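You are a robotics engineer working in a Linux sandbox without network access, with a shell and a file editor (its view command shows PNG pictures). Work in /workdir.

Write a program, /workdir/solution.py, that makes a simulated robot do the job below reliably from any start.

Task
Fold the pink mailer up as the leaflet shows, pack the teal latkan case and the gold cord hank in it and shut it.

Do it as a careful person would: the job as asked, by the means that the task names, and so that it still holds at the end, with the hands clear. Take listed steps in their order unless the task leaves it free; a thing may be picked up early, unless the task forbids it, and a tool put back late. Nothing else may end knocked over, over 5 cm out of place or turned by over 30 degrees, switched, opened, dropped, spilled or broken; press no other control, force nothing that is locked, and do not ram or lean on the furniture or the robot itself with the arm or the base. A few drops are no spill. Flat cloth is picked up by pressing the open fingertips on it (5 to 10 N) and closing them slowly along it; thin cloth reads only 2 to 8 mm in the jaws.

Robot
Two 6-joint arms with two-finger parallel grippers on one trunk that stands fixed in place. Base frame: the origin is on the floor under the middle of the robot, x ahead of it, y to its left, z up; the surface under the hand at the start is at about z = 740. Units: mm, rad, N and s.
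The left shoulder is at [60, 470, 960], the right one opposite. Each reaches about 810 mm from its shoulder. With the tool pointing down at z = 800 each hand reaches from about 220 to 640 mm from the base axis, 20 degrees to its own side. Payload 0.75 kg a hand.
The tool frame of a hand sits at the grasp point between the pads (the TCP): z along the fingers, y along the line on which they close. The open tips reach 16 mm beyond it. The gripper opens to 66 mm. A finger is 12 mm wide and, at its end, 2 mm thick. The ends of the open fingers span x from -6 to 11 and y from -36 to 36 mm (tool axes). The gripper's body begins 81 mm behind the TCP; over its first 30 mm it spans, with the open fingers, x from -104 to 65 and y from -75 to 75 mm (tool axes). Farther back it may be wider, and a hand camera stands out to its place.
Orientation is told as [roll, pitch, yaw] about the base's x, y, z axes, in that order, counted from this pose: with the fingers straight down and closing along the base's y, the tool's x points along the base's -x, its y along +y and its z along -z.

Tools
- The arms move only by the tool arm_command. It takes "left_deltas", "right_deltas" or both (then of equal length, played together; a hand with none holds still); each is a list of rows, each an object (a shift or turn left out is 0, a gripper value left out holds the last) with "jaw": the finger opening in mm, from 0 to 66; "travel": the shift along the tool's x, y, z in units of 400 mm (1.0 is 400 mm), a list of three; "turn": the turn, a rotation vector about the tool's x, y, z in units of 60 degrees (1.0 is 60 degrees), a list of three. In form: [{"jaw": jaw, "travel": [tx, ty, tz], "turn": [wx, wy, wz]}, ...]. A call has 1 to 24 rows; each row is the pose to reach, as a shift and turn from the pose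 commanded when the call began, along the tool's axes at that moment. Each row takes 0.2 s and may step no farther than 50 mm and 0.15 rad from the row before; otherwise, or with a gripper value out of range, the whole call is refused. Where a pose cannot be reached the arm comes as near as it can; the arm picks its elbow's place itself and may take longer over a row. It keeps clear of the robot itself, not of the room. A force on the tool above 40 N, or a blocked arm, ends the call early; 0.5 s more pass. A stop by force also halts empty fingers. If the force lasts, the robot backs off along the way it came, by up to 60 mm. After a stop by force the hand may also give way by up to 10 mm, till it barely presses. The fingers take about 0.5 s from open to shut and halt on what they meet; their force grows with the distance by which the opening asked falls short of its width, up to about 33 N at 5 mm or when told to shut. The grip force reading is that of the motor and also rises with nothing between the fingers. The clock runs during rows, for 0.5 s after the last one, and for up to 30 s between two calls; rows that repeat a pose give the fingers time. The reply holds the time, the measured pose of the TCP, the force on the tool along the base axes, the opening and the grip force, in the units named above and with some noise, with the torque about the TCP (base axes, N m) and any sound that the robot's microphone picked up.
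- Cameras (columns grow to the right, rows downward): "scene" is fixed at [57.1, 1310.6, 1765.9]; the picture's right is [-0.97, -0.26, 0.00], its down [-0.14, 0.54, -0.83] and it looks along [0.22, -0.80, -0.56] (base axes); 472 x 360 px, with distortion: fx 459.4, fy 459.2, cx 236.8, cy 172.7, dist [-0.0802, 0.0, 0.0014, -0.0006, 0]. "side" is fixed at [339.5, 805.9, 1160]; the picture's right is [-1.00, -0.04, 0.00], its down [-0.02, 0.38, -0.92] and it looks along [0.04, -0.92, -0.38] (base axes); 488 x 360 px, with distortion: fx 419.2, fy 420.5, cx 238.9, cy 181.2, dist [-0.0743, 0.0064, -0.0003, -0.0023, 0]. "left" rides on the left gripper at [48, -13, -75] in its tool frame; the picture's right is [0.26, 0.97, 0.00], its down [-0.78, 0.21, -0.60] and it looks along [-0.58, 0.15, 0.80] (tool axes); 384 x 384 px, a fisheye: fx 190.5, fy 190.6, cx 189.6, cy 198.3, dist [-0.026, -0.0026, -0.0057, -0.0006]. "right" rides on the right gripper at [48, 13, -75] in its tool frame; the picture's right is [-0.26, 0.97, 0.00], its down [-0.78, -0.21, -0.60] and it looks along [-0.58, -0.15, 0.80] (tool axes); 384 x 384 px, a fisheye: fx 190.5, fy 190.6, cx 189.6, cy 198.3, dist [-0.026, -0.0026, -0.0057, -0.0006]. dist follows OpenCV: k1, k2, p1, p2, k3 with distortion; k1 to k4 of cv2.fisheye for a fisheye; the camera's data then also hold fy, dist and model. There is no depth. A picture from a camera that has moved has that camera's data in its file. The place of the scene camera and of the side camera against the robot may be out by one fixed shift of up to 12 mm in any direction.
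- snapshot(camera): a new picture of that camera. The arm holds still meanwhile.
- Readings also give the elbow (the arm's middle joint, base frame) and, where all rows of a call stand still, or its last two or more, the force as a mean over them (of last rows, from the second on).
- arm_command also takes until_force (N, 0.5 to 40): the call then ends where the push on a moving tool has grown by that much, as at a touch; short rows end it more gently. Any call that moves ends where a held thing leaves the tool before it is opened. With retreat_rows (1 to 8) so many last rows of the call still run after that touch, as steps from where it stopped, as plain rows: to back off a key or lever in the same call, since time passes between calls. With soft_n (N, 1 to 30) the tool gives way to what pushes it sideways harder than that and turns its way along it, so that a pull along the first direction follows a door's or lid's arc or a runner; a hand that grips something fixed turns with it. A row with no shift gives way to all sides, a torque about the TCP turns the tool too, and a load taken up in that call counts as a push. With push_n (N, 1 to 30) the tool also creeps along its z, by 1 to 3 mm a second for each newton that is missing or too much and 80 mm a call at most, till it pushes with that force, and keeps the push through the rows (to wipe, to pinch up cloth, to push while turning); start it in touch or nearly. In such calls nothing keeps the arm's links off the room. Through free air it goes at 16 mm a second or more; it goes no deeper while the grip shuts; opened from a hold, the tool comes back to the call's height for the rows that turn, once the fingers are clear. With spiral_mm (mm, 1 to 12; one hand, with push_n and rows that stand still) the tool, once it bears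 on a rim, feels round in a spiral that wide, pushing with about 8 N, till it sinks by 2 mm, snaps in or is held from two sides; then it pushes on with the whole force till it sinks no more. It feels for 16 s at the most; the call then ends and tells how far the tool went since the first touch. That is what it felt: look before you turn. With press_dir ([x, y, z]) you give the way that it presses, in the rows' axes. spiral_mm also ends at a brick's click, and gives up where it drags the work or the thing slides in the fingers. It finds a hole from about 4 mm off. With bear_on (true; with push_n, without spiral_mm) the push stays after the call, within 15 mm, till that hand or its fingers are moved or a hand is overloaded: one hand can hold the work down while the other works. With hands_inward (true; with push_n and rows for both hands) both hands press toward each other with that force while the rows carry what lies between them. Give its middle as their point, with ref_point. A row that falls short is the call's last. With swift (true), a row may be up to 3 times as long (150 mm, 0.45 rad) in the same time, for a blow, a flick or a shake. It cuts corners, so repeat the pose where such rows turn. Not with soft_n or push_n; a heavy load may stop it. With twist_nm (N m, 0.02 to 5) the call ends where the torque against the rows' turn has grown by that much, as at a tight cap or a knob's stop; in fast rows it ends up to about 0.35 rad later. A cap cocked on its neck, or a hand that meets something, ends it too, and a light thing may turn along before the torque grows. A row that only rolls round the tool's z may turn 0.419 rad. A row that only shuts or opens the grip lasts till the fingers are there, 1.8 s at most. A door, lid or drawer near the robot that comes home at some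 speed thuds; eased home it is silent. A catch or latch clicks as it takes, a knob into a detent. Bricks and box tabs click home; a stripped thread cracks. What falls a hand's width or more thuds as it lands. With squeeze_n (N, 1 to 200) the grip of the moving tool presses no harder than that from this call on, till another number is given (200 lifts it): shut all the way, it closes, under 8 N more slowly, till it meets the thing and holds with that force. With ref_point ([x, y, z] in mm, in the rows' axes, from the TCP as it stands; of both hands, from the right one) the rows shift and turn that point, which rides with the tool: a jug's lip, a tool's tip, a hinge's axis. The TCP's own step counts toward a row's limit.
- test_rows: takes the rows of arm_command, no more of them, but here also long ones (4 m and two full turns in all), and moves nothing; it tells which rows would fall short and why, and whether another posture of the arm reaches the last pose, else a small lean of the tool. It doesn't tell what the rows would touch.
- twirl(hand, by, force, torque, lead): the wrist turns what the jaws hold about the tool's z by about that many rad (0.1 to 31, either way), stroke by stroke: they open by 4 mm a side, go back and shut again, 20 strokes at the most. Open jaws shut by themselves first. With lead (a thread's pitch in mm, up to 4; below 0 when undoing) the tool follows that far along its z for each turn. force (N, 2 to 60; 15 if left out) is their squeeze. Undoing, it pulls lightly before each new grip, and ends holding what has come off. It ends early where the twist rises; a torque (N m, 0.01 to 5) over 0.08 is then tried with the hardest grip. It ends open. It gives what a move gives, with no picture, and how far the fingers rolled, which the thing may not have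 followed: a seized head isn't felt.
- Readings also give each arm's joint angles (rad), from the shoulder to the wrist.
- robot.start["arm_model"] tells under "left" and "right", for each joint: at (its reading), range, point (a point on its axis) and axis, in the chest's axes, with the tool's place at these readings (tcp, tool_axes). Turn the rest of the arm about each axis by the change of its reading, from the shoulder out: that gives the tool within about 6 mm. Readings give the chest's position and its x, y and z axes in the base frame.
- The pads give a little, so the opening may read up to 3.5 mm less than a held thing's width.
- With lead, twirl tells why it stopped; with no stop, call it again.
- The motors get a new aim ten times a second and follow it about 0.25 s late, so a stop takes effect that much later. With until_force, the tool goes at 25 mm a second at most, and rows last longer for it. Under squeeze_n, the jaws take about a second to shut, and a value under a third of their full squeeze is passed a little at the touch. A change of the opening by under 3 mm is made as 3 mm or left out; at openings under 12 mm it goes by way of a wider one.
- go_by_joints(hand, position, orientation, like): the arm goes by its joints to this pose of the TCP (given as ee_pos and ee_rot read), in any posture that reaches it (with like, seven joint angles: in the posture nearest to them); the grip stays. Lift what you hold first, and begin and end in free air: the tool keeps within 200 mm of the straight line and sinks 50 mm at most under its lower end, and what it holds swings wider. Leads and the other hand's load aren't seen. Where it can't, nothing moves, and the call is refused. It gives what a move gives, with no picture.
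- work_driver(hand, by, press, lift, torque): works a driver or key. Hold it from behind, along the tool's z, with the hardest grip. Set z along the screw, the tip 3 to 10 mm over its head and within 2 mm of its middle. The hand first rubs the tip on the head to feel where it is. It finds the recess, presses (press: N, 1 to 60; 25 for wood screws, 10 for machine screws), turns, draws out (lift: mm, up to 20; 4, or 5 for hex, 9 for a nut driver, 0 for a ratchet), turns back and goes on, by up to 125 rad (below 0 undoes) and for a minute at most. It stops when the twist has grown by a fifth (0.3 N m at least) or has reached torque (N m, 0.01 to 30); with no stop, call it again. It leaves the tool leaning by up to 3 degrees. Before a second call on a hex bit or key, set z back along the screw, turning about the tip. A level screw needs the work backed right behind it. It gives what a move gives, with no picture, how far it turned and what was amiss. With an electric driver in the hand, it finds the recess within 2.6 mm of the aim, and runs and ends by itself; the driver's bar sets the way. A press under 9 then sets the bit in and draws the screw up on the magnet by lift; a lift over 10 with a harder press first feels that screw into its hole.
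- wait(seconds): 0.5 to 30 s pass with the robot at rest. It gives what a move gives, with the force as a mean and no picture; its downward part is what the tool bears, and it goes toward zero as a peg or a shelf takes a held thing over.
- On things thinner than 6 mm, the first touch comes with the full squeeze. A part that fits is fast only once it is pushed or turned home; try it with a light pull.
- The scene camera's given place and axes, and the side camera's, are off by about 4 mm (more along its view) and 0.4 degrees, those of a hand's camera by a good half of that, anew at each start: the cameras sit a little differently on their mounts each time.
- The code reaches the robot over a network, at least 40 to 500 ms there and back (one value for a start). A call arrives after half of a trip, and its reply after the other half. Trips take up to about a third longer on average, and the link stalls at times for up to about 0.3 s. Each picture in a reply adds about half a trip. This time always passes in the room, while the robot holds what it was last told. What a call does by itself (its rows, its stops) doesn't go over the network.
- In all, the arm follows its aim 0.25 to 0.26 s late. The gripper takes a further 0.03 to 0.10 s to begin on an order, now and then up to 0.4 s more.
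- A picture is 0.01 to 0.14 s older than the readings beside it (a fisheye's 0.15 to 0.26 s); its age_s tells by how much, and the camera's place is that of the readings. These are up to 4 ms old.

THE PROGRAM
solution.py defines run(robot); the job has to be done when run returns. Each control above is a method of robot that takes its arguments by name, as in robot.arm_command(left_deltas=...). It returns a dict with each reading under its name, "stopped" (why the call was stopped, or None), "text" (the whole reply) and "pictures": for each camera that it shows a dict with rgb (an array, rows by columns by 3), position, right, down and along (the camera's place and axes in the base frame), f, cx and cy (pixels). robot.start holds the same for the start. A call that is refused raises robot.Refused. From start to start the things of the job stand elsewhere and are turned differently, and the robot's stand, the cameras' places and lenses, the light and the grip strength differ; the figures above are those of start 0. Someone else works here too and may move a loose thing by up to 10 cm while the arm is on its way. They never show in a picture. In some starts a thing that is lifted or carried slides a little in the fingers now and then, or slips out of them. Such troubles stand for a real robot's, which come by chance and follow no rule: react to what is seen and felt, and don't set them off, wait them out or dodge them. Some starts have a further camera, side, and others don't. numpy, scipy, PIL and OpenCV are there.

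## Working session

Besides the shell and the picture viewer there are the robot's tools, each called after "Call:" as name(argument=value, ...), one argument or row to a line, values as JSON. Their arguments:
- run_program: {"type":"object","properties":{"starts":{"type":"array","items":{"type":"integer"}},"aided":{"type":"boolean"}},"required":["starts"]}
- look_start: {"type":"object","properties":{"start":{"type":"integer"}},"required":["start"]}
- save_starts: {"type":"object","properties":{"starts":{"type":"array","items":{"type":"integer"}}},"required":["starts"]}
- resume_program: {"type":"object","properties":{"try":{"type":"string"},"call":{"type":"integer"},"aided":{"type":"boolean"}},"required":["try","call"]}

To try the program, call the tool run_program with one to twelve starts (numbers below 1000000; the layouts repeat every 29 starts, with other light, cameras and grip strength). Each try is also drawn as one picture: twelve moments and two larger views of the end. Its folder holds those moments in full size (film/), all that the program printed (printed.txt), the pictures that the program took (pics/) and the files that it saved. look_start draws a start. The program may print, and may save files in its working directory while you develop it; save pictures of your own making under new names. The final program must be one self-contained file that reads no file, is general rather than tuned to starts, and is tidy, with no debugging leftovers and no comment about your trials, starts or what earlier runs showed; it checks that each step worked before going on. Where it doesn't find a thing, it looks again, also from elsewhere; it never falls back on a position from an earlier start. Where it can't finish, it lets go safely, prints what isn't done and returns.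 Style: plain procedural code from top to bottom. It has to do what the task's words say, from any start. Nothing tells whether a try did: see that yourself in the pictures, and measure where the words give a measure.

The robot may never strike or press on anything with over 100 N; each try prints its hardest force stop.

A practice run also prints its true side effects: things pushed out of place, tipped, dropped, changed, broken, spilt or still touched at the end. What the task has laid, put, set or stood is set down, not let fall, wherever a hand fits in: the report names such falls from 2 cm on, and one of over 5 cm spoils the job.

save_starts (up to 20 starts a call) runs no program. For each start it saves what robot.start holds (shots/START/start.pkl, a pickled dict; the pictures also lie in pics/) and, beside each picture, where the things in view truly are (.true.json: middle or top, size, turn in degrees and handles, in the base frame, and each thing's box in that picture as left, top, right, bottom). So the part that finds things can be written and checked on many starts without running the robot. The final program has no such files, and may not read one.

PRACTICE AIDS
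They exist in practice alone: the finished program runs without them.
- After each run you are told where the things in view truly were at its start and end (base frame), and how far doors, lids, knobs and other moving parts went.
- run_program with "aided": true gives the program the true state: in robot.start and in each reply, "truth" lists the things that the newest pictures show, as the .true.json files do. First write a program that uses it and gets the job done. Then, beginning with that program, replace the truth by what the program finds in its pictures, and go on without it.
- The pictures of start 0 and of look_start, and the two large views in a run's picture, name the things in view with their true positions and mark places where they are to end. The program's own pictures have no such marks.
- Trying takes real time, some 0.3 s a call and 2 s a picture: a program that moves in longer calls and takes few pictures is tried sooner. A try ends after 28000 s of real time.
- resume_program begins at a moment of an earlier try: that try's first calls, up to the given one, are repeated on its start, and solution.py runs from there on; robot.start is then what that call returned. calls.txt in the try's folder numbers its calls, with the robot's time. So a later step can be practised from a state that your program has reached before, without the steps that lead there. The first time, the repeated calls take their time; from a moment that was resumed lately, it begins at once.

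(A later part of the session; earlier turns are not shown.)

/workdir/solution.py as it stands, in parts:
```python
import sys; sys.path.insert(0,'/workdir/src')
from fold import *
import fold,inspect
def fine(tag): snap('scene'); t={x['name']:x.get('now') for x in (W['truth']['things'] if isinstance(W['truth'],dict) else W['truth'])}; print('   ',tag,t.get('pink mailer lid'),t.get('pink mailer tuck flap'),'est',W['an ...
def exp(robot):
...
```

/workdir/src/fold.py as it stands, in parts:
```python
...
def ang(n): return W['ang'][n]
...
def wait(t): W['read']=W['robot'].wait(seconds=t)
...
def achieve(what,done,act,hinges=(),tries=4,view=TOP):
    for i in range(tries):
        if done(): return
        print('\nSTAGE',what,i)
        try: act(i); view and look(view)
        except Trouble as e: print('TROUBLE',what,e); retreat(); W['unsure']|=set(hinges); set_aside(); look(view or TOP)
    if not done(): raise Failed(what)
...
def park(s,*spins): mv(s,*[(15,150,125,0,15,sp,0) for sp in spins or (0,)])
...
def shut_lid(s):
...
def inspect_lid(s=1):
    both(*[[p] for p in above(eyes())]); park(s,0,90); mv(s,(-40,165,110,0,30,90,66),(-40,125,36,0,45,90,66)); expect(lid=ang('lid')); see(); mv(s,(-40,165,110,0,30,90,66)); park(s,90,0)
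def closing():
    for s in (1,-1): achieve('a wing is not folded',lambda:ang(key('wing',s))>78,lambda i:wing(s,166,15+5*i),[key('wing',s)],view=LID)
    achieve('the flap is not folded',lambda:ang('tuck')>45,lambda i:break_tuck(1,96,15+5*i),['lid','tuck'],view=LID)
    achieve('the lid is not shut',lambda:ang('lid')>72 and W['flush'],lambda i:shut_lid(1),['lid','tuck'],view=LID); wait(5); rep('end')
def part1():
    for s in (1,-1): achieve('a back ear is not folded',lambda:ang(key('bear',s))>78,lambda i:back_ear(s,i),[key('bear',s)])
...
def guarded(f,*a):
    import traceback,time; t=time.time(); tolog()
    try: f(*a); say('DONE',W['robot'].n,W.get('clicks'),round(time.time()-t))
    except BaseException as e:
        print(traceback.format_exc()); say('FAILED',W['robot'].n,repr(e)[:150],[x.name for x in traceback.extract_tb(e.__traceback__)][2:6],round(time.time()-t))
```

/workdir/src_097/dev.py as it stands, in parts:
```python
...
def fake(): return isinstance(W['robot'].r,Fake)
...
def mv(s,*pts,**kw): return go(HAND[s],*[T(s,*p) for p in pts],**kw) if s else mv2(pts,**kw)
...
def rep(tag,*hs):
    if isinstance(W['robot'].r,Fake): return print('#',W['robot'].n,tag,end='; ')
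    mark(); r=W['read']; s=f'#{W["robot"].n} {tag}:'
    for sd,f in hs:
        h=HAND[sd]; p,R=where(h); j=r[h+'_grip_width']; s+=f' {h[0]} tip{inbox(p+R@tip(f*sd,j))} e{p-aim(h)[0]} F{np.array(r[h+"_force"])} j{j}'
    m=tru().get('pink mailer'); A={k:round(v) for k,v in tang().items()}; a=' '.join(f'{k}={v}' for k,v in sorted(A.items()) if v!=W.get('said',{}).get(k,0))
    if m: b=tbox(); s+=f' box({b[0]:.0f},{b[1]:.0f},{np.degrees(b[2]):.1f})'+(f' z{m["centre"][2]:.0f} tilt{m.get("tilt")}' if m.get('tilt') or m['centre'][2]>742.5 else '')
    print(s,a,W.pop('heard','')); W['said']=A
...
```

```bash
cd /workdir; cat src/dev.py src/motion.py src/kin.py; cat sm.py dr.sh cl.sh
```

```text
import pickle,os
from calib import *
np.set_printoptions(precision=1,suppress=True,linewidth=200)
SHORT={'front wall':'front','back wall':'back','lid':'lid','tuck flap':'tuck'}
for s,k in (('left','L'),('right','R')):
    for a,b in (('front ear','fear'),('back ear','bear'),('outer wall','outer'),('wall top','top'),('inner wall','inner'),('lid wing','wing')): SHORT[s+' '+a]=b+k
def tru(r=None):
    t=(r or W['read']).get('truth') or []; t=t['things'] if isinstance(t,dict) else t
    return {x['name']:x for x in t}
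def tbox(r=None):
    T=tru(r); m=T['pink mailer']; y=np.radians(m['yaw']+90); A=[];Bb=[]
    for n,p in (('left outer wall',(0,93.3)),('right outer wall',(0,-93.3)),('front wall',(-56.5,0)),('back wall',(56.5,0))):
        if 'pink mailer '+n in T: A.append(p);Bb.append(T['pink mailer '+n]['pivot'][:2])
    if len(A)==4:
        A=np.array(A);Bb=np.array(Bb); c=Bb.mean(0); Bb=Bb-c; y2=np.arctan2((A[:,0]*Bb[:,1]-A[:,1]*Bb[:,0]).sum(),(A*Bb).sum()); return np.r_[c,y2]
    return np.array([m['centre'][0],m['centre'][1],y])
def tang(r=None):
    W.setdefault('tang',{}).update({SHORT[n[12:]]:t['now'] for n,t in tru(r).items() if 'now' in t and n[12:] in SHORT}); return W['tang']
def fake(): return isinstance(W['robot'].r,Fake)
def sync():
    if tru(): W['delta']=W['box'][:3]-tbox(); print('delta',W['delta']*[1,1,57.3])
def seen(b,a,fit,unsure):
    if 'pink mailer' not in tru(): return print(f'  see fit {fit:.2f}',b[:3]*[1,1,57.3],{h:round(a[h]) for h in unsure})
    t=tang(); print(f'  see#{W["robot"].n} fit {fit:.2f}',(b[:3]-tbox()-W.get('delta',0))*[1,1,57.3],' '.join(f"{h}{'*'*(h in unsure)}={t[h]:.0f}{a[h]-t[h]:+.0f}" for h in t if abs(a[h]-t[h])>3.5 or h in unsure))
def keep(c,cam):
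    import inspect; tag='/'.join(f.function for f in inspect.stack()[1:8] if f.function not in ('picture','views','see','look','run','job','<module>','<listcomp>')); os.makedirs('shots',exist_ok=True)
    pickle.dump(dict(cam=cam,name=c,tag=tag,q=joints(c),ang=dict(tang()),est=dict(W['ang']),unsure=set(W['unsure']),box=W['box'].copy(),tbox=tbox() if 'pink mailer' in tru() else None,truth=tru(),W={k:W.get(k) for k in ('left','right','delta')},read=W['read']),open(f'shots/{W["robot"].n}.pkl','wb'))
def B(u,v,z=0):
    o,R=boxframe(W['box']); return o+R@np.array([u,v,z-HALF])
def inbox(p):
    o,R=boxframe(W['box']); return R.T@(p-o)+[0,0,HALF]
def tip(f,jaw): return np.array([2.5,f*jaw/2,17.])
def T(s,u,v,z,lu=0,lv=0,spin=0,jaw=0,f=0,step=25,push=(0,0,0),ask=None):
    """tool pose of the hand on side s, given for the left side and mirrored"""
    R=boxframe(W['box'])[1]@rv(np.radians([-lv*s,lu,0]))@rv([0,0,np.radians(spin*s)])@R0
    return (B(u,v*s,z)-R@tip(f*s,jaw),R,jaw if ask is None else ask,step,boxframe(W['box'])[1]@(np.array(push)*[1,s,1]))
HAND={1:'left',-1:'right'}
def mv(s,*pts,**kw): return go(HAND[s],*[T(s,*p) for p in pts],**kw) if s else mv2(pts,**kw)
def mv2(L,Rr=None,**kw): return both([T(1,*p) for p in L],[T(-1,*p) for p in (Rr or L)],**kw)
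def rep(tag,*hs):
    if isinstance(W['robot'].r,Fake): return print('#',W['robot'].n,tag,end='; ')
    mark(); r=W['read']; s=f'#{W["robot"].n} {tag}:'
    for sd,f in hs:
        h=HAND[sd]; p,R=where(h); j=r[h+'_grip_width']; s+=f' {h[0]} tip{inbox(p+R@tip(f*sd,j))} e{p-aim(h)[0]} F{np.array(r[h+"_force"])} j{j}'
    m=tru().get('pink mailer'); A={k:round(v) for k,v in tang().items()}; a=' '.join(f'{k}={v}' for k,v in sorted(A.items()) if v!=W.get('said',{}).get(k,0))
    if m: b=tbox(); s+=f' box({b[0]:.0f},{b[1]:.0f},{np.degrees(b[2]):.1f})'+(f' z{m["centre"][2]:.0f} tilt{m.get("tilt")}' if m.get('tilt') or m['centre'][2]>742.5 else '')
    print(s,a,W.pop('heard','')); W['said']=A
class Counted:
    def __init__(s,r,n): s.r=r; s.n=n; s.start=r.start; s.Refused=r.Refused
    def __getattr__(s,k):
        def f(**kw):
            r=getattr(s.r,k)(**kw); s.n+=1
            if 'left_ee_pos' in r: W['read']=r if r.get('truth') or not W['read'].get('truth') else {**r,'truth':W['read']['truth']}
            for l in r['text'].split('\n'):
                if any(w in l for w in ('sound','heard','short','click','thud','reach','near')): W['heard']=W.get('heard','')+f' [{s.n}: {l[:150]}]'
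            W['clicks']=W.get('clicks',0)+sum(l.count('click') for l in r['text'].split('\n') if l.startswith('heard'))
            W['last']=r; mark()
            return r
        return f
def tolog():
    import sys; sys.stdout=open('log.txt','w',buffering=1)
def say(*a):
    import sys; print(*a); print(*a,file=sys.__stdout__)
def devbegin(robot): W.clear(); begin(Counted(robot,0)); W['check']=True
def resume(robot,run,n):
    import glob
    W.update(pickle.load(open(glob.glob(f'/workdir/runs/{run}*')[0]+f'/st/{n}.pkl','rb'))); W['robot']=Counted(robot,n); W['check']=True
def mark():
    os.makedirs('st',exist_ok=True); pickle.dump({k:v for k,v in W.items() if k not in('robot','last','views')},open(f'st/{W["robot"].n}.pkl','wb'))
# ---- clearance checker
def hand_boxes(jaw):
    w=max(jaw/2+42,56); Bx=[('rail',(-30,30),(-w,w),(-112,-81)),('d405',(-104,-30),(-24,24),(-135,-83)),('eye',(30,65),(-13-14,13+14),(-95,-68)),('motor',(-35,35),(-35,35),(-235,-112))]
    for s in (1,-1):
        for x,y,z in (((-27,32),(7,38),(-81,-63)),((-27,32),(6,31),(-63,-45)),((-20,18),(4,23),(-45,-25))): Bx.append(('fing',x,tuple(sorted(s*(jaw/2+np.array(y)))),z))
    return [b[0] for b in Bx],np.array([b[1:] for b in Bx],float)
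def cloud(Bx):
    P=[]
    for b in Bx:
        g=np.stack(np.meshgrid(*[np.linspace(a,c,int((c-a)/18)+2) for a,c in b]),-1).reshape(-1,3); P.append(g)
    return np.vstack(P)
def bdist(P,Bx):
    d=np.abs(P[:,None]-Bx.mean(2))-(Bx[:,:,1]-Bx[:,:,0])/2
    return np.linalg.norm(np.maximum(d,0),axis=2)+np.minimum(d.max(2),0)
def panel_points():
    out={}
    for n,p in PANELS.items():
        Q=p['poly']; lo,hi=Q.min(0),Q.max(0); G=[(u,v,0) for u in np.arange(lo[0],hi[0],14) for v in np.arange(lo[1],hi[1],14) if cv2.pointPolygonTest(Q[:,:2].astype(np.float32),(u,v),False)>=0]
        out[n]=np.vstack([G]+[np.linspace(a,b,int(np.linalg.norm(b-a)/10)+2) for a,b in zip(Q,np.roll(Q,-1,0))])
    return out
PP=panel_points()
def check(paths):
    n=max(len(p) for p in paths.values()); worst={}; q={h:W[h]['q']+W[h]['off'] for h in HANDS}; jaw={h:W[h]['jaw'] for h in HANDS}
    PX=None
    if 'box' in W:
        F=frames(W['ang']); o,RB=boxframe(W['box']); PX=np.vstack([o+(PP[k]@F[k][0].T+F[k][1])@RB.T for k in PP]); PN=[k for k in PP for _ in PP[k]]
    def note(k,d,i):
        if d<worst.get(k,(1e9,))[0]: worst[k]=(round(float(d),2 if 'q4' in k else None),i)
    for i in range(n):
        S={}
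        for h in HANDS:
            if h in paths:
                p,R,j=paths[h][min(i,len(paths[h])-1)][:3]; jaw[h]=jaw[h] if j is None else j; q[h],e=ik(W[h],p,R,q[h]); note(h[0]+' q4',abs(q[h][4]),i)
            else: p,R=aim(h)
            S[h]=(p,R,*hand_boxes(jaw[h]))
        if i%2 and i<n-1: continue
        for h in paths:
            p,R,N,Bx=S[h]; C=p+cloud(Bx)@R.T; note(h[0]+' table',C[:,2].min()-740,i); note(h[0]+' platform',np.maximum(C[:,0]-180,C[:,2]-833).min(),i)
            p2,R2,N2,B2=S[HANDS[1-HANDS.index(h)]]; D=bdist((C-p2)@R2,B2); note('hands '+N2[D.min(0).argmin()],D.min(),i)
            if PX is not None:
                D=bdist((PX-p)@R,Bx); a,b=np.unravel_index(D.argmin(),D.shape); note(f'{h[0]} {N[b]}-{PN[a]}',D.min(),i)
    bad={k:v for k,v in worst.items() if v[0]<(.3 if 'q4' in k else 12 if 'hands' in k else -20 if any('fing-'+w in k for w in ('inner','outer','top')) else 0 if 'fing' in k else 3)+W.get('margin',0)*(.01 if 'q4' in k else 1)}
    if bad: print(f'\n   near at #{W["robot"].n+1} of {n} rows:',bad)
CHECK[0]=check
class Fake:
    """kinematic stand-in for dry runs"""
    Refused=Exception
    def __init__(s,start): s.start=start
    def arm_command(s,**kw):
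        r=dict(W['read']); r['stopped']=None; r['text']=''
        for h in HANDS:
            q=np.zeros(7); q[J6]=W[h]['q']; r[h+'_joint angles']=q; r[h+'_grip_width']=W[h]['jaw']
        return r
    def wait(s,**kw): return s.arm_command()
    def snapshot(s,camera): return dict(s.arm_command(),pictures={camera:None})
import re
import numpy as np
from kin import *
HANDS=('left','right'); SIDE={'left':1,'right':-1}
SAG=np.array([0,18,5.5,0,.5,0])/1000; DRAG=np.array([4.5,16,11.5,7,7,6])/1000
SOFT=np.array([5.9,4.9,3.0,15,6.2,40])/1e6
W={}; CHECK=[None]
class Trouble(Exception): pass
def log3(R): return Rot.from_matrix(R).as_rotvec()
def joints(h): return np.array(W['read'][h+'_joint angles'])[J6]
def begin(robot):
    W.update(robot=robot,read=robot.start)
    for h in HANDS:
        a=mkarm(robot.start,h); W[h]=a
        a.update(off=np.zeros(6),q=a['at'].copy(),way=np.zeros(6),cmd=fk(a,a['at']),jaw=66.,bias=np.zeros(6))
def where(h): return fk(W[h],joints(h)+W[h]['off'])
def aim(h): return fk(W[h],W[h]['q']+W[h]['off'])
def home(h,p,R):
    a=W[h]; q,e=ik(a,np.array(p,float),R,a['q']); 
    r=W['robot'].go_by_joints(hand=h,position=[float(x) for x in p],orientation=[float(x) for x in Rot.from_matrix(R@R0.T).as_euler('xyz')]); W['read']=r
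    a.update(q=q,cmd=(np.array(p,float),R),way=np.zeros(6),home=q)
def rows_for(a,path):
    out=[]
    for p,R,jaw,F in path:
        q,e=ik(a,p,R,a['q']+a['off']); q=q-a['off']
        if e>1e-3 or (q<a['rng'][:,0]+.02).any() or (q>a['rng'][:,1]-.02).any() or q[2]<.3: raise Trouble(f'cannot reach {p.round()} {q.round(2)} {e}')
        bend=SOFT*(F@fk(a,q,True)[2][:3]); a['way']=np.clip(a['way']+(q+bend-a['q']-a.get('bend',0))/.002,-1,1); a.update(q=q,bend=bend,push=F)
        if jaw is not None: a['jaw']=jaw
        out.append((*fk(a,q+bend-SAG-a['bias']+DRAG*a['way']),a['jaw']))
    return out
def play(paths,**kw):
    n=max(len(p) for p in paths.values())
    if W.get('check'): CHECK[0](paths)
    A={h:dict(W[h]) for h in HANDS}
    C={h:rows_for(A[h],list(paths[h])+[paths[h][-1]]*(n-len(paths[h]))) if h in paths else [(*W[h].get('goal',W[h]['cmd']),W[h]['jaw'])]*n for h in HANDS}
    for h in HANDS: W[h].update(A[h],goal=C[h][-1][:2])
    i=0
    while i<n:
        last={h:W[h]['cmd'] for h in HANDS}; D={h:[] for h in HANDS}; at=[]
        for m in range(i,n):
            k=int(max(max(np.linalg.norm(C[h][m][0]-last[h][0])/48,np.linalg.norm(log3(last[h][1].T@C[h][m][1]))/.145) for h in C))+1
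            for h in C:
                p,R,j=C[h][m]; p0,Ra=last[h]
                D[h]+=[(p0+(p-p0)*(t+1)/k,Ra@rv(log3(Ra.T@R)*(t+1)/k),j) for t in range(k)]; last[h]=(p,R)
            at+=[m]*(k-1)+[m+1]
        size=-(-len(at)//-(-len(at)//24)); arg={}
        for h in D:
            p0,Ra=W[h]['cmd']
            arg[h+'_deltas']=[dict(jaw=float(j),travel=(Ra.T@(p-p0)/400).tolist(),turn=(log3(Ra.T@R)/(np.pi/3)).tolist()) for p,R,j in D[h][:size]]
            W[h]['cmd']=D[h][size-1][:2]
        r=W['robot'].arm_command(**arg,**kw); W['read']=r
        if r['stopped']:
            print('STOPPED',r['stopped'][:70])
            for h in D: W[h]['cmd']=fk(W[h],joints(h)-SAG)
            if 'left the tool' in r['stopped']:
                row=int(re.search(r'row (\d+)',r['stopped'])[1]); i=min(at[row-3] if row>2 else i,n-1); continue
            for h in D: W[h].update(q=joints(h),push=np.zeros(3),bend=0,goal=W[h]['cmd'],jaw=D[h][0][2])
            raise Trouble(r['stopped'])
        i=at[size-1]
    return r
def route(h,pts,step=25,turn=.1):
    """pts: list of (p,R[,jaw[,step]])"""
    p0,Ra=aim(h); out=[]; F0=W[h].get('push',np.zeros(3))
    for w in pts:
        p,R=np.array(w[0],float),w[1]; jaw=w[2] if len(w)>2 else None; st=w[3] if len(w)>3 else step
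        F=w[4] if len(w)>4 else np.zeros(3)
        r=log3(Ra.T@R); k=int(max(np.linalg.norm(p-p0)/st,np.linalg.norm(r)/turn,np.linalg.norm(F-F0)/6))+1
        out+=[(p0+(p-p0)*(i+1)/k,Ra@rv(r*(i+1)/k),jaw,F0+(F-F0)*(i+1)/k) for i in range(k)]; p0,Ra,F0=p,R,F
    return out
def go(h,*pts,step=25,**kw): return play({h:route(h,pts,step)},**kw)
def both(L,Rr,step=25,**kw): return play({'left':route('left',L,step),'right':route('right',Rr,step)},**kw)
def snap(c):
    r=W['robot'].snapshot(camera=c); W['truth']=r.get('truth'); return r['pictures'][c]
def deg(*e): return eul(np.radians(e))
import numpy as np
from scipy.spatial.transform import Rotation as Rot
R0=np.diag([-1.,1,-1])
def rv(w): return Rot.from_rotvec(w).as_matrix()
def eul(e): return Rot.from_euler('xyz',e).as_matrix()@R0
def pose(r,h): return np.array(r[h+'_ee_pos']), eul(r[h+'_ee_rot'])
J6=[0,1,3,4,5,6]
def mkarm(start,h):
    m=start['arm_model'][h]; c=np.array([0,0,960.])
    ax=np.array(m['axis'])[J6]; ax/=np.linalg.norm(ax,axis=1,keepdims=True)
    return dict(at=np.array(m['at'])[J6],pt=np.array(m['point'])[J6]+c,ax=ax,tcp=np.array(m['tcp'])+c,R=Rot.from_matrix(np.array(m['tool_axes']).T).as_matrix(),rng=np.array(m['range'])[J6])
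def fk(a,q,jac=False):
    R=np.eye(3); t=np.zeros(3); A=[];P=[]
    for j in range(6):
        A.append(R@a['ax'][j]); P.append(R@a['pt'][j]+t)
        Q=rv(a['ax'][j]*(q[j]-a['at'][j])); t=t+R@(a['pt'][j]-Q@a['pt'][j]); R=R@Q
    p=R@a['tcp']+t
    if not jac: return p,R@a['R']
    A=np.array(A); return p,R@a['R'],np.vstack([np.cross(A,p-np.array(P)).T,A.T])
def ik(a,p,R,q):
    q=np.array(q,float)
    for i in range(50):
        p1,R1,J=fk(a,q,True); e=np.r_[(p-p1)/300,Rot.from_matrix(R@R1.T).as_rotvec()]; J[:3]/=300
        if np.abs(e).max()<1e-6: break
        d=np.linalg.solve(J.T@J+1e-5*np.eye(6),J.T@e); q+=d*min(1,0.3/np.abs(d).max())
    return q,np.abs(e).max()
import sys,glob,re
for d in sorted(glob.glob(f'/workdir/runs/{sys.argv[1]}*'),key=lambda d:int(d.split('start')[-1]) if 'start' in d else 0):
    out=[]; lo=100
    try: L=open(d+'/log.txt').read().split('\n')
    except: continue
    for l in L:
        if l.startswith('STAGE'):
            w=l.split(); out.append('|'+('' if w[-1]=='0' else f'RETRY{w[-1]}'))
        elif l.startswith('bundle'): lo=min([lo]+[float(x) for x in re.findall(r'\d[\d.]*',l.split(']')[0])])
        elif 'see' in l[:7]:
            f=float(re.search(r'fit ([\d.]+)',l)[1]); e=[float(x) for x in re.findall(r'-?[\d.]+(?:e.\d+)?',re.search(r'\[(.*?)\]',l)[1])]
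            out+=[f'{a}{int(t)}'+(f'({x})' if abs(int(x))>5 else '') for a,t,x in re.findall(r'(\w+)\*=(-?\d+)([+-]\d+)',l)]
            if f<.7: out.append(f'fit{f}')
            if '#' in l and max(map(abs,e))>5: out.append(f'ERR{e}')
        elif l.startswith(('TROUBLE','FAILED','DONE')): out.append('<<'+l[:130]+'>>')
        elif l.startswith('STOPPED') and 'left the tool' not in l: out.append('<<'+l[:70]+'>>')
        elif l.startswith('packed?'): pass
        else:
            m=re.match(r'#(\d+) (toggle|stroke|pulled|moved|held|dwell|lid|press)',l)
            if m: out.append({'toggle':'t','stroke':'s','pulled':'d','moved':'m'}.get(m[2]) or '{'+','.join(re.findall(r'(?:front|top.|tuck|lid)=\d+',l))+'}')
            out+=[f'"{x}"' for x in re.findall(r'heard: ([^\]]*)',l)]
    print(d.split('/')[-1],f'b{lo:.0f}',' '.join(out).replace('{}','').replace('"click, click"','CC'))
python3 dry.py; grep -E "near|Error|TROUBLE" /tmp/dry/log.txt | sed -E "s/'//g; s/  +/ /g" | cut -c1-150 | grep -v -E "^ near at #[0-9]+ of [0-9]+ rows: \{(. fing-[a-zA-Z]+: \([-0-9, ]+\),? ?)+\}"
#!/bin/bash
# cl.sh RUN_startS 'from regex' [lines] [width]
sed -n "/$2/,\$p" runs/$1/log.txt | grep -v -E '^\s*$|^  File|^    [a-z^~]|Traceback|near at|left the tool' | sed -E "s/'[a-z_]+': //g; s/  +/ /g; s/\[ /[/g; s/(top|inner|wing)[LR]=[-0-9]+[+-][0-9]+ ?//g; s/\.[0-9]?([] ])/\1/g" | cut -c1-${4:-170} | head -${3:-20}
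```

```bash
cd /workdir; cat src/model.py src/track.py src/calib.py src/items.py; cat runs/099_start3/log.txt | cut -c1-220 | head -40
```

```text
import numpy as np, cv2
from kin import rv, Rot
HALF=1.4
def build():
    P={}
    def add(n,par,piv,ax,poly): P[n]=dict(parent=par,pivot=np.array([*piv,0.]),axis=np.array([*ax,0.]),poly=np.array([[u,v,0.] for u,v in poly]))
    def sym(h): return h+[(u,-v) for u,v in h[::-1]]
    add('base',None,(0,0),(0,1),sym([(-56.5,93.3),(56.5,93.3)]))
    add('front','base',(-56.5,0),(0,1),sym([(-109.4,3),(-112.6,7.7),(-118.7,10),(-118.7,90),(-56.5,90)]))
    add('back','base',(56.5,0),(0,-1),sym([(56.5,90),(119.4,90)]))
    add('lid','back',(119.4,0),(0,-1),sym([(119.4,82),(229,82)]))
    add('tuck','lid',(229,0),(0,-1),sym([(229,77.2),(265,76.8),(275,73.6),(282,66.4),(285,57)]))
    for s,k in ((1,'L'),(-1,'R')):
        def side(n,par,v,poly): add(n+k,par if par in P else par+k,(0,s*v),(s,0),[(a,s*b) for a,b in poly])
        side('fear','front',90,[(-60,90),(-116.7,90),(-115.5,115.5),(-101.3,141.3),(-60,141.3)])
        side('bear','back',90,[(60,90),(116.7,90),(115.5,115.5),(101.3,141.3),(60,141.3)])
        side('outer','base',93.3,[(-57.5,93.3),(57.5,93.3),(57.5,156.3),(-57.5,156.3)])
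        side('top','outer',156.3,[(-53.5,156.3),(53.5,156.3),(53.5,163.2),(-53.5,163.2)])
        side('inner','top',163.2,[(-53.5,163.2),(53.5,163.2),(50.8,222.8),(40,222.8),(39,225.5),(20,225.5),(19,222.8),(-19,222.8),(-20,225.5),(-39,225.5),(-40,222.8),(-50.8,222.8)])
        side('wing','lid',82,[(123,82),(222.5,82),(203.2,135),(168.6,135),(152.5,125.7),(138.3,113.5),(127.6,99.3)])
    return P
PANELS=build()
def frames(ang):
    F={}
    for n,p in PANELS.items():
        if p['parent'] is None: F[n]=(np.eye(3),np.zeros(3)); continue
        R,t=F[p['parent']]; Q=rv(p['axis']*np.radians(ang.get(n,0.)))
        F[n]=(R@Q,t+R@(p['pivot']-Q@p['pivot']))
    return F
def lens(cam,X):
    x,y,z=X[...,0],X[...,1],X[...,2]; k=cam['dist']
    if cam['model']=='fisheye':
        r=np.hypot(x,y)+1e-9; th=np.minimum(np.arctan2(r,z),1.45); t2=th*th
        s=th*(1+t2*(k[0]+t2*(k[1]+t2*(k[2]+t2*k[3]))))/r; a,b=x*s,y*s
    else:
        z=np.maximum(z,1e-3); a,b=x/z,y/z; r2=np.minimum(a*a+b*b,1.5); g=1+r2*(k[0]+r2*(k[1]+r2*k[4]))
        a,b=a*g+2*k[2]*a*b+k[3]*(r2+2*a*a), b*g+k[2]*(r2+2*b*b)+2*k[3]*a*b
    return np.stack([cam['f']*a+cam['cx'],cam['fy']*b+cam['cy']],-1)
def campose(cam): return np.array(cam['position'],float), Rot.from_matrix(np.array([cam['right'],cam['down'],cam['along']]).T).as_matrix()
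def samp(img,p): return cv2.remap(img,p[...,0].astype(np.float32),p[...,1].astype(np.float32),cv2.INTER_LINEAR)
from model import *
NAMES=list(PANELS); HINGES=NAMES[1:]
def family(n): return [n]+[m for k,p in PANELS.items() if p['parent']==n for m in family(k)]
MOVES=np.array([[k in family(n) for k in NAMES] for n in HINGES])
SHEET=np.full((460,420),-1,np.int16)
for i,p in enumerate(PANELS.values()): cv2.fillPoly(SHEET,[np.round((p['poly'][:,:2]+[125,230])*16).astype(np.int32)],i,shift=4)
def sheet(X): return SHEET[np.clip(np.round(X[...,1]+230).astype(int),0,459),np.clip(np.round(X[...,0]+125).astype(int),0,419)]
def rims(step=5):
    out=[]
    for i,p in enumerate(PANELS.values()):
        Q=p['poly']; sg=np.sign(np.cross(Q,np.roll(Q,-1,0))[:,2].sum())
        for a,b in zip(Q,np.roll(Q,-1,0)):
            L=np.linalg.norm(b-a); k=max(1,int(L/step)); n=sg*np.cross((b-a)/L,[0,0,1])
            out+=[(a+(b-a)*(j+.5)/k,n,i) for j in range(k)]
    X,N,I=map(np.array,zip(*out)); J=sheet(X+2*N); kin=np.array([j>=0 and (PANELS[NAMES[j]]['parent']==NAMES[i] or PANELS[NAMES[i]]['parent']==NAMES[j]) for i,j in zip(I,J)])
    return X,N,I,~kin
RX,RN,RI,FREE=rims()
def unit(v): return v/(np.linalg.norm(v,axis=-1,keepdims=True)+1e-9)
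def dot(a,b): return (a*b).sum(-1)
def prepare(cam,c,R):
    im=cv2.GaussianBlur(cam['rgb'].astype(np.float32),(0,0),.8); br=im.max(2)
    dark=cv2.morphologyEx((br<.27*np.percentile(br,90)).astype(np.uint8),cv2.MORPH_OPEN,np.ones((4,4),np.uint8))
    pink=(im[...,0]*.6+im[...,2]*.4-im[...,1])/(br+20); clear=1-cv2.dilate(dark,np.ones((5,5),np.uint8)).astype(np.float32)
    return dict(cam=cam,c=c,R=R,pink=pink,light=np.log(br+20),clear=clear,card=(np.clip((pink-.05)/.1,0,1)-.5)*clear)
def stack(ang):
    F=frames(ang); return np.array([F[n][0] for n in NAMES]),np.array([F[n][1] for n in NAMES])
def first_hit(RS,TS,c,X):
    """for rays from c through the points X: how far along the nearest panel lies (1 = at the point)"""
    o=np.einsum('kji,kj->ki',RS,c-TS)[:,None]; d=(X-c)@RS; t=-o[...,2]/(d[...,2]+1e-9)
    on=(sheet(o+np.clip(t,-9,9)[...,None]*d)==np.arange(len(NAMES))[:,None])&(t>0)
    return np.where(on,t,np.inf).min(0)
def local(v,b):
    RB=rv([0,0,b[2]]); return RB.T@(v['c']-[b[0],b[1],b[3]]),RB.T@v['R']
def edges(v,b,RS,TS,pick=slice(None)):
    """the model's edges that this view shows: points, outward directions, panels, and which stand against the background"""
    c,R=local(v,b); I=RI[pick]; Q=RS[I]; X=np.einsum('nij,nj->ni',Q,RX[pick])+TS[I]; n=np.einsum('nij,nj->ni',Q,RN[pick]); m=Q[:,:,2]
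    d=X-c; far=np.linalg.norm(d,axis=1); d=d/far[:,None]; w=np.cross(np.cross(n,m),d); span=np.linalg.norm(w,axis=1); w=unit(w)*np.sign(dot(w,n))[:,None]
    free=FREE[pick]; rim=X+HALF*m*np.where(free,-np.sign(dot(d,m))*(dot(d,n)>0),np.sign(dot(w,m)))[:,None]; gap=(1+far/80)[:,None]
    outer=np.isinf(np.minimum(first_hit(RS,TS,c,rim+w*gap),first_hit(RS,TS,c,rim+w*.8)))
    seen=np.minimum(first_hit(RS,TS,c,X+w*gap),first_hit(RS,TS,c,X-w*gap))>1-12/far
    outer&=~free|(np.abs(dot(d,m))>.12); ok=(outer|(seen&free))&(d@R[:,2]>.45)&(span>.3)
    return np.where(outer[:,None],rim,X)[ok],w[ok],I[ok],outer[ok]
def pixels(v,b,X,w):
    c,R=local(v,b); f=lambda X:lens(v['cam'],(X-c)@R); p=f(X); t=unit(f(X+np.cross(w,unit(X-c)))-p); n=np.c_[t[:,1],-t[:,0]]; k=dot(f(X+w)-p,n)
    return p,n*np.sign(k)[:,None],np.abs(k)
def contrast(v,p,n,outer,s):
    """edge strength (0 to about 1) at offsets s along the normals, and where the view is clear"""
    Q=p[:,None]+s[:,None]*n[:,None]; h=1.5*n[:,None]
    dp=samp(v['pink'],Q-h)-samp(v['pink'],Q+h); dl=samp(v['light'],Q-h)-samp(v['light'],Q+h)
    clear=samp(v['clear'],Q)>.9
    return np.where(outer[:,None],dp/.13,np.hypot(dp/.1,dl/.3))*clear,clear
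AREA=[30]
def cover(v,b,RS,TS):
    c,R=local(v,b); p=np.round(8*lens(v['cam'],(np.einsum('nij,nj->ni',RS[RI],RX)+TS[RI]-c)@R)).astype(np.int32); mask=np.zeros(v['card'].shape,np.uint8)
    for i in range(len(NAMES)): cv2.fillPoly(mask,[p[RI==i]],1,shift=3)
    return v['card'][mask>0].sum()
def support(views,b,ang,pick):
    RS,TS=stack(ang); total=0
    for v in views:
        total+=cover(v,b,RS,TS)/AREA[0]; X,w,I,outer=edges(v,b,RS,TS,pick)
        if not len(X): continue
        p,n,k=pixels(v,b,X,w); g,clear=contrast(v,p,n,outer,np.arange(-1.5,1.6,.75)); ok=clear.all(1)
        bare=samp(v['pink'],(p-4*n)[None])[0]<.06
        total+=((np.clip(g.max(1),0,1)-.4-.5*bare)*ok).sum()
    return total
def scan(views,b,ang,name,values,guess):
    pick=np.isin(RI,[NAMES.index(n) for n in family(name)])
    return max(values,key=lambda a:support(views,b,{**ang,name:a},pick)-abs(a-guess)/30)
def search(views,b,ang,reach,turn,step):
    """the shift and turn that best lays the model's outline on the pink"""
    RS,TS=stack(ang); g=np.arange(-reach,reach+1,step); S=np.array([(x,y,0) for x in g for y in g]); T=np.arange(-turn,turn+1e-6,step/150); score=np.zeros((len(T),len(S)))
    for v in views:
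        X,w,I,outer=edges(v,b,RS,TS); X,w=X[outer][::2],w[outer][::2]; c,R=local(v,b)
        if not len(X): continue
        mask=cv2.GaussianBlur(v['card'],(0,0),step/4)
        for i,t in enumerate(T):
            for sg in (1,-1): score[i]+=sg*samp(mask,lens(v['cam'],((X-sg*step*w)@rv([0,0,t]).T+S[:,None]-c)@R)).sum(1)
    i,j=np.unravel_index((score-.03*np.linalg.norm(S,axis=1)).argmax(),score.shape)
    return b+np.r_[(rv([0,0,b[2]])@S[j])[:2],T[i],0]
def refine(views,b,ang,slack,ranges):
    b=b.copy(); a0=np.array([ang[n] for n in HINGES],float); a=a0.copy(); stiff=np.r_[.01,.01,.01,np.array([slack[n] for n in HINGES],float)**-2]
    for Wd in ranges:
        RS,TS=stack(dict(zip(HINGES,a))); J=[];E=[];K=[];asked=0
        axis=np.array([RS[i+1]@PANELS[n]['axis'] for i,n in enumerate(HINGES)]); pivot=np.array([RS[i+1]@PANELS[n]['pivot']+TS[i+1] for i,n in enumerate(HINGES)])
        for v in views:
            X,w,I,outer=edges(v,b,RS,TS)
            if not len(X): continue
            p,n,k=pixels(v,b,X,w); s=np.arange(-Wd,Wd+.01,.25); g,clear=contrast(v,p,n,outer,s)
            i=(g*np.exp(-.5*(s/Wd)**2)).argmax(1); use=(g[np.arange(len(i)),i]>.45)&clear[:,len(s)//2]; asked+=(clear.all(1)&outer).sum()
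            arm=np.cross(axis[:,None],X-pivot[:,None])*MOVES[:,I,None]
            J.append((np.c_[w[:,:2],np.cross(X,w)[:,2]*np.pi/180,dot(arm,w).T*np.pi/180]*k[:,None])[use]); E.append(s[i][use]); K.append(np.where(outer,1,.25)[use])
        J,E,K=np.vstack(J),np.concatenate(E),np.concatenate(K); x=np.zeros(len(stiff))
        for it in range(5):
            wt=K/(1+((E-J@x)/(.3+Wd/5))**2)/(1+Wd/2)**2
            x=np.linalg.solve(J.T@(J*wt[:,None])+np.diag(stiff),J.T@(wt*E)-stiff*np.r_[0,0,0,a-a0])
        b[:3]+=np.r_[(rv([0,0,b[2]])@[x[0],x[1],0])[:2],np.radians(x[2])]; a+=x[3:]
    return b,dict(zip(HINGES,a)),((np.abs(E-J@x)<1.5)&(K==1)).sum()/max(asked,30)
def track(views,b,ang,expect,reach=24,fixed={}):
    expect={n:a for n,a in expect.items() if n not in fixed}; ang={**ang,**expect,**fixed}; slack={n:.3 if n in fixed else 12 if n in expect else 3 if abs(ang[n])>6 else .7 for n in HINGES}
    b=search(views,b,ang,reach,min(reach/130,.5),6 if reach<40 else 12); b,_,fit=refine(views,b,ang,slack,(8,5))
    for n in list(expect)*(1+(len(expect)>1)): ang[n]=scan(views,b,ang,n,range(0,94 if n in ('back','lid','outerL','outerR') else 150,3),expect[n])
    return refine(views,b,ang,slack,(5,3,2,2))
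from motion import *
from track import *
def finger_edges(jaw):
    X=[];T=[]
    for sg in (1,-1):
        for a,b,t0,t1,n,o in (((-1.5,0,17),(-25.7,6.8,-49),.06,.9,14,1),((8,0,17),(-1.5,0,17),.3,.7,4,1),((8,2.4,17),(17.45,21.7,-29),.1,.6,10,-1)):
            a,b=[(np.array(p)+[0,jaw/2,0])*[1,sg,1] for p in (a,b)]
            for t in np.linspace(t0,t1,n): X.append(a+(b-a)*t);T.append((b-a)/np.linalg.norm(b-a)*sg*o)
    return np.array(X),np.array(T)
def see_fingers(cam,jaw,c,R,Wd):
    X,T=finger_edges(jaw); p=lens(cam,(X-c)@R); t=unit(lens(cam,(X+T-c)@R)-p); n=np.c_[t[:,1],-t[:,0]]
    im=cv2.GaussianBlur(cam['rgb'].max(2).astype(np.float32),(0,0),.6); b=samp(im,p[:,None]+np.arange(-Wd-1,Wd+1.01,.125)[:,None]*n[:,None])
    g=(b[:,:-16]-b[:,16:])*(b[:,16:]<80); u=g.max(1)>35
    return X[u],n[u],(dot(p,n)-Wd+g.argmax(1)*.125)[u]
def see_blank(v,b,Wd):
    X,w,I,o=edges(v,b,*stack({})); X,w=X[o],w[o]
    if not len(X): return X,X[:,:2],X[:,0],0
    p,n,k=pixels(v,b,X,w); s=np.arange(-Wd,Wd+.01,.25); g,clear=contrast(v,p,n,o[o],s); i=g.argmax(1); u=(g.max(1)>.5)&clear[:,len(s)//2]&(i>0)&(i<len(s)-1)
    return X[u],n[u],(dot(p,n)+s[i])[u],clear.all(1).sum()
def mount(h,y):
    c,R=W[h]['given']; return c+y[6:9],rv(y[9:12]/200)@R
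def eye(h,q,y=None):
    p,R=fk(W[h],q+(W[h]['off'] if y is None else y[:6]/200)); c,Rc=W[h]['mount'] if y is None else mount(h,y); return p+R@c,R@Rc
def boxframe(b): return np.array([b[0],b[1],b[3]]),rv([0,0,b[2]])
TIPS=np.array([(a,b,17) for a in (-1.5,8) for b in (-2.4,2.4)])
def bundle(views,b,touches=(),ranges=(24,16,10,6,4,3)):
    x=np.r_[b*[1,1,200,1],W['left']['fix'],W['right']['fix']]; x0=np.r_[x[:3],741.4,np.zeros(24)]; sig=np.r_[30,30,30,2,np.tile([6]*6+[2.5]*3+[1.5]*3,2)]
    own=lambda x,h:x[4:].reshape(2,12)[HANDS.index(h)]; V=[prepare(cam,None,None) for h,q,cam,j in views]
    for Wd in ranges:
        obs=[]
        for v,(h,q,cam,j) in zip(V,views):
            v['c'],v['R']=eye(h,q,own(x,h)); obs.append((see_blank(v,x[:4]/[1,1,200,1],Wd),see_fingers(cam,j,*mount(h,own(x,h)),min(Wd,14))))
        def res(x):
            o,RB=boxframe(x[:4]/[1,1,200,1]); out=[]
            for (h,q,cam,j),((X,n,tg,_),(Xf,nf,tf)) in zip(views,obs):
                c,R=eye(h,q,own(x,h)); out.append(dot(lens(cam,(X@RB.T+o-c)@R),n)-tg)
                c,R=mount(h,own(x,h)); out.append(dot(lens(cam,(Xf-c)@R),nf)-tf)
            for h,q in touches:
                p,R=fk(W[h],q+own(x,h)[:6]/200); out.append(np.full(150,(p+TIPS@R.T)[:,2].min()-x[3]-HALF+.6))
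            return out
        for it in range(3):
            e=np.concatenate(res(x)); J=np.array([np.concatenate(res(x+v))-e for v in np.eye(len(x))*.05]).T/.05; w=1/(1+(e/(Wd/5))**2)/(Wd/2)**2
            x=x-np.linalg.solve(J.T@(J*w[:,None])+np.diag(sig**-2.),J.T@(w*e)+(x-x0)/sig**2)
    share=[((np.abs(e)<1.5).sum()+10)/(o[0][3]+10) for e,o in zip(res(x)[::2],obs)]; print('bundle',np.array(share)*100,x[:4])
    if min(share)<.5: return False
    for h in HANDS: W[h].update(fix=own(x,h),off=own(x,h)[:6]/200,mount=mount(h,own(x,h)))
    W['box']=x[:4]/[1,1,200,1]
    return True
def eyes_begin():
    for h in HANDS:
        a=W[h]; c,Rc=campose(W['robot'].start['pictures'][h]); p,R=fk(a,a['at']); a['given']=a['mount']=(R.T@(c-p),R.T@Rc); a['fix']=np.zeros(12)
def find_blank(views):
    b=search(views,np.array([330,0,0,741.4]),{},196,1.2,14); return search(views,b,{},28,.14,7)
from calib import *
CASE=dict(name='teal latkan case',length=125,height=18,shown=128,side=1,strong=(1,2),weak=0,level=.1,below=2.8,u=20)
HANK=dict(name='gold cord hank',length=100,height=15,shown=75,side=-1,strong=(0,1),weak=2,level=.15,below=20.8,u=15)
def top_view(v,z):
    x,y=np.meshgrid(np.arange(120,640.),np.arange(-600,600.)); X=(np.stack([x,y,0*x+z],-1)-v['c'])@v['R']; p=lens(v['cam'],X)
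    return samp(v['cam']['rgb'],p).astype(np.float32),(samp(v['clear'],p)>.5)&(unit(X)[...,2]>.5)
def blobs(v,item,z):
    im,clear=top_view(v,z+.6*item['height']); bare=clear&(im.min(2)>.72*im.max(2))
    if bare.sum()<2000: return []
    im=im/np.median(im[bare],axis=0); tint=(im[...,item['strong']].min(2)-im[...,item['weak']])/(im.max(2)+.25)
    mask=cv2.morphologyEx((tint>item['level']).astype(np.uint8),cv2.MORPH_OPEN,np.ones((2,2),np.uint8))
    mask=cv2.morphologyEx(mask,cv2.MORPH_CLOSE,cv2.getStructuringElement(cv2.MORPH_ELLIPSE,(15,15))); out=[]
    for c in cv2.findContours(mask,cv2.RETR_EXTERNAL,cv2.CHAIN_APPROX_NONE)[0]:
        if len(c)<60: continue
        (x,y),(a,b),t=cv2.minAreaRect(c)
        if a>b: a,b,t=b,a,t+90
        out.append((abs(a-47)/12+abs(b-item['shown'])/20,x+119.5,y-600.5,t,a,b))
    return sorted(out)
  see#664 fit 0.91 [ 1.7 -0.2  0.2] topL=93-4 innerL=87+4 wingL=91+5 lid*=3+2 tuck*=126-3
#665 lid: l tip[  6.7  37.5 133.5] e[ 3.4  2.4 -1.1] F[ 7.7 -6.   2.1] j36.7 r tip[-24.2 -88.   54.6] e[0.5 0.8 0.6] F[ 2.2  1.8 17.3] j8.7 box(371,4,0.0) back=91 lid=31 topR=91 tuck=129 
#667 rim: r tip[-34.6 -89.   67.1] e[1.3 1.2 1.1] F[ 3.1  3.5 19.6] j0.0 box(366,2,-0.6) innerR=89 lid=33 tuck=128 
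  see#670 fit 0.70 [ 0.8 -2.3  0.3] topL=93-4 innerL=87+4 wingL=91+5 lid*=33+2 tuck*=128-5
r 82.1262621589742 a0 35.906653151911875
#671 lid: l tip[-21.2  36.2  95.2] e[-1.   1.2  0.8] F[-2.4  1.6  9.2] j35.0 r tip[-27.1 -87.   66.5] e[1.1 0.6 0.5] F[ 4.4  4.3 20.1] j0.0 box(366,2,0.0) front=91 lid=68 
#672 opened: l tip[-16.9  38.1  87.8] e[ 3.9  2.9 -3.4] F[0.  4.4 3.7] j60.5 box(366,2,0.0) front=89 innerR=88 lid=72 tuck=102 
#673 press: l tip[-25.2  38.5  71.5] e[-0.8  3.3 -5.4] F[ 2.7 -0.8  3.2] j60.5 r tip[-27.1 -87.   66.5] e[1.1 0.6 0.5] F[ 2.5  3.5 20.2] j0.0 box(366,2,0.0) lid=86 tuck=94 
  see#684 fit 0.98 [-1.2 -0.7  0.1] topL=93-4 innerL=87+4 wingL=91+5 lid*=80+0 tuck*=98+46
    LID 79.6 98.3 est 79.7554670719921 144.21878130367705
  see#691 fit 0.78 [-0.7 -2.8  0.2] topL=93-4 innerL=87+4 wingL=91+5 lid*=80-2 tuck=98+46
    low 79.6 98.3 est 77.23308886390237 143.918407919007
  see fit 0.99 [358.4  -2.5  -0.3] {}
    LID 89.4 90.2 est 83.33286426513857 143.85883531132686
  see fit 0.80 [359.6  -1.3  -1.1] {'lid': 84}
    low 89.4 90.2 est 84.1389325593282 143.87476983499784
#715 press: l tip[-37.5  11.4  62.1] e[-3.4  1.3 -3.6] F[ 2.3 -4.2 23. ] j0.0 lid=91 tuck=88 
  see fit 0.97 [357.6  -0.6  -0.6] {'lid': 84, 'tuck': 94}
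    LID 91.2 88.4 est 83.67569818691926 93.69912820543564
  see fit 0.83 [358.8  -0.9  -1.2] {'lid': 87}
    low 91.2 88.4 est 87.35452687355202 93.5847479799655
DONE 734 2 124
```

```bash
cd /workdir; python3 - <<'E'
s=open('src/fold.py').read()
s=s.replace("""mv(s,(-40,165,110,0,30,90,66)); park(s,90,0)
def closing():""","""mv(s,(-40,165,110,0,30,90,66)); park(s,90,0); print('low view',ang('lid'),ang('tuck'))
    return ang('lid')>85 or fake()
def closing():""")
s=s.replace("""view=LID); wait(5); rep('end')""","""view=LID); wait(5)
    achieve('the lid is not pressed home',inspect_lid,lambda i:shut_lid(1),['lid','tuck'],2,LID); rep('end')""")
open('src/fold.py','w').write(s)
open('solution.py','w').write("""import sys; sys.path.insert(0,'/workdir/src')
from fold import *
def run(robot): guarded(job,robot)
""")
E
sh dr.sh; tail -3 /tmp/dry/log.txt | cut -c1-200
```

```text
DONE 276 2 12
 near at #142 of 6 rows: {l q4: (0.29, 3)}
 near at #169 of 6 rows: {r q4: (0.29, 3), r d405-wingR: (-2, 2)}
 near at #171 of 8 rows: {r d405-wingR: (1, 0)}
# 253 rim; # 255 swept; # 256 vee; # 257 lid; # 259 rim; r 88.0111356649154 a0 38.08855314203841
# 260 lid; # 261 opened; # 262 press; low view 91 89
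# 273 end; DONE 276 2 12
```

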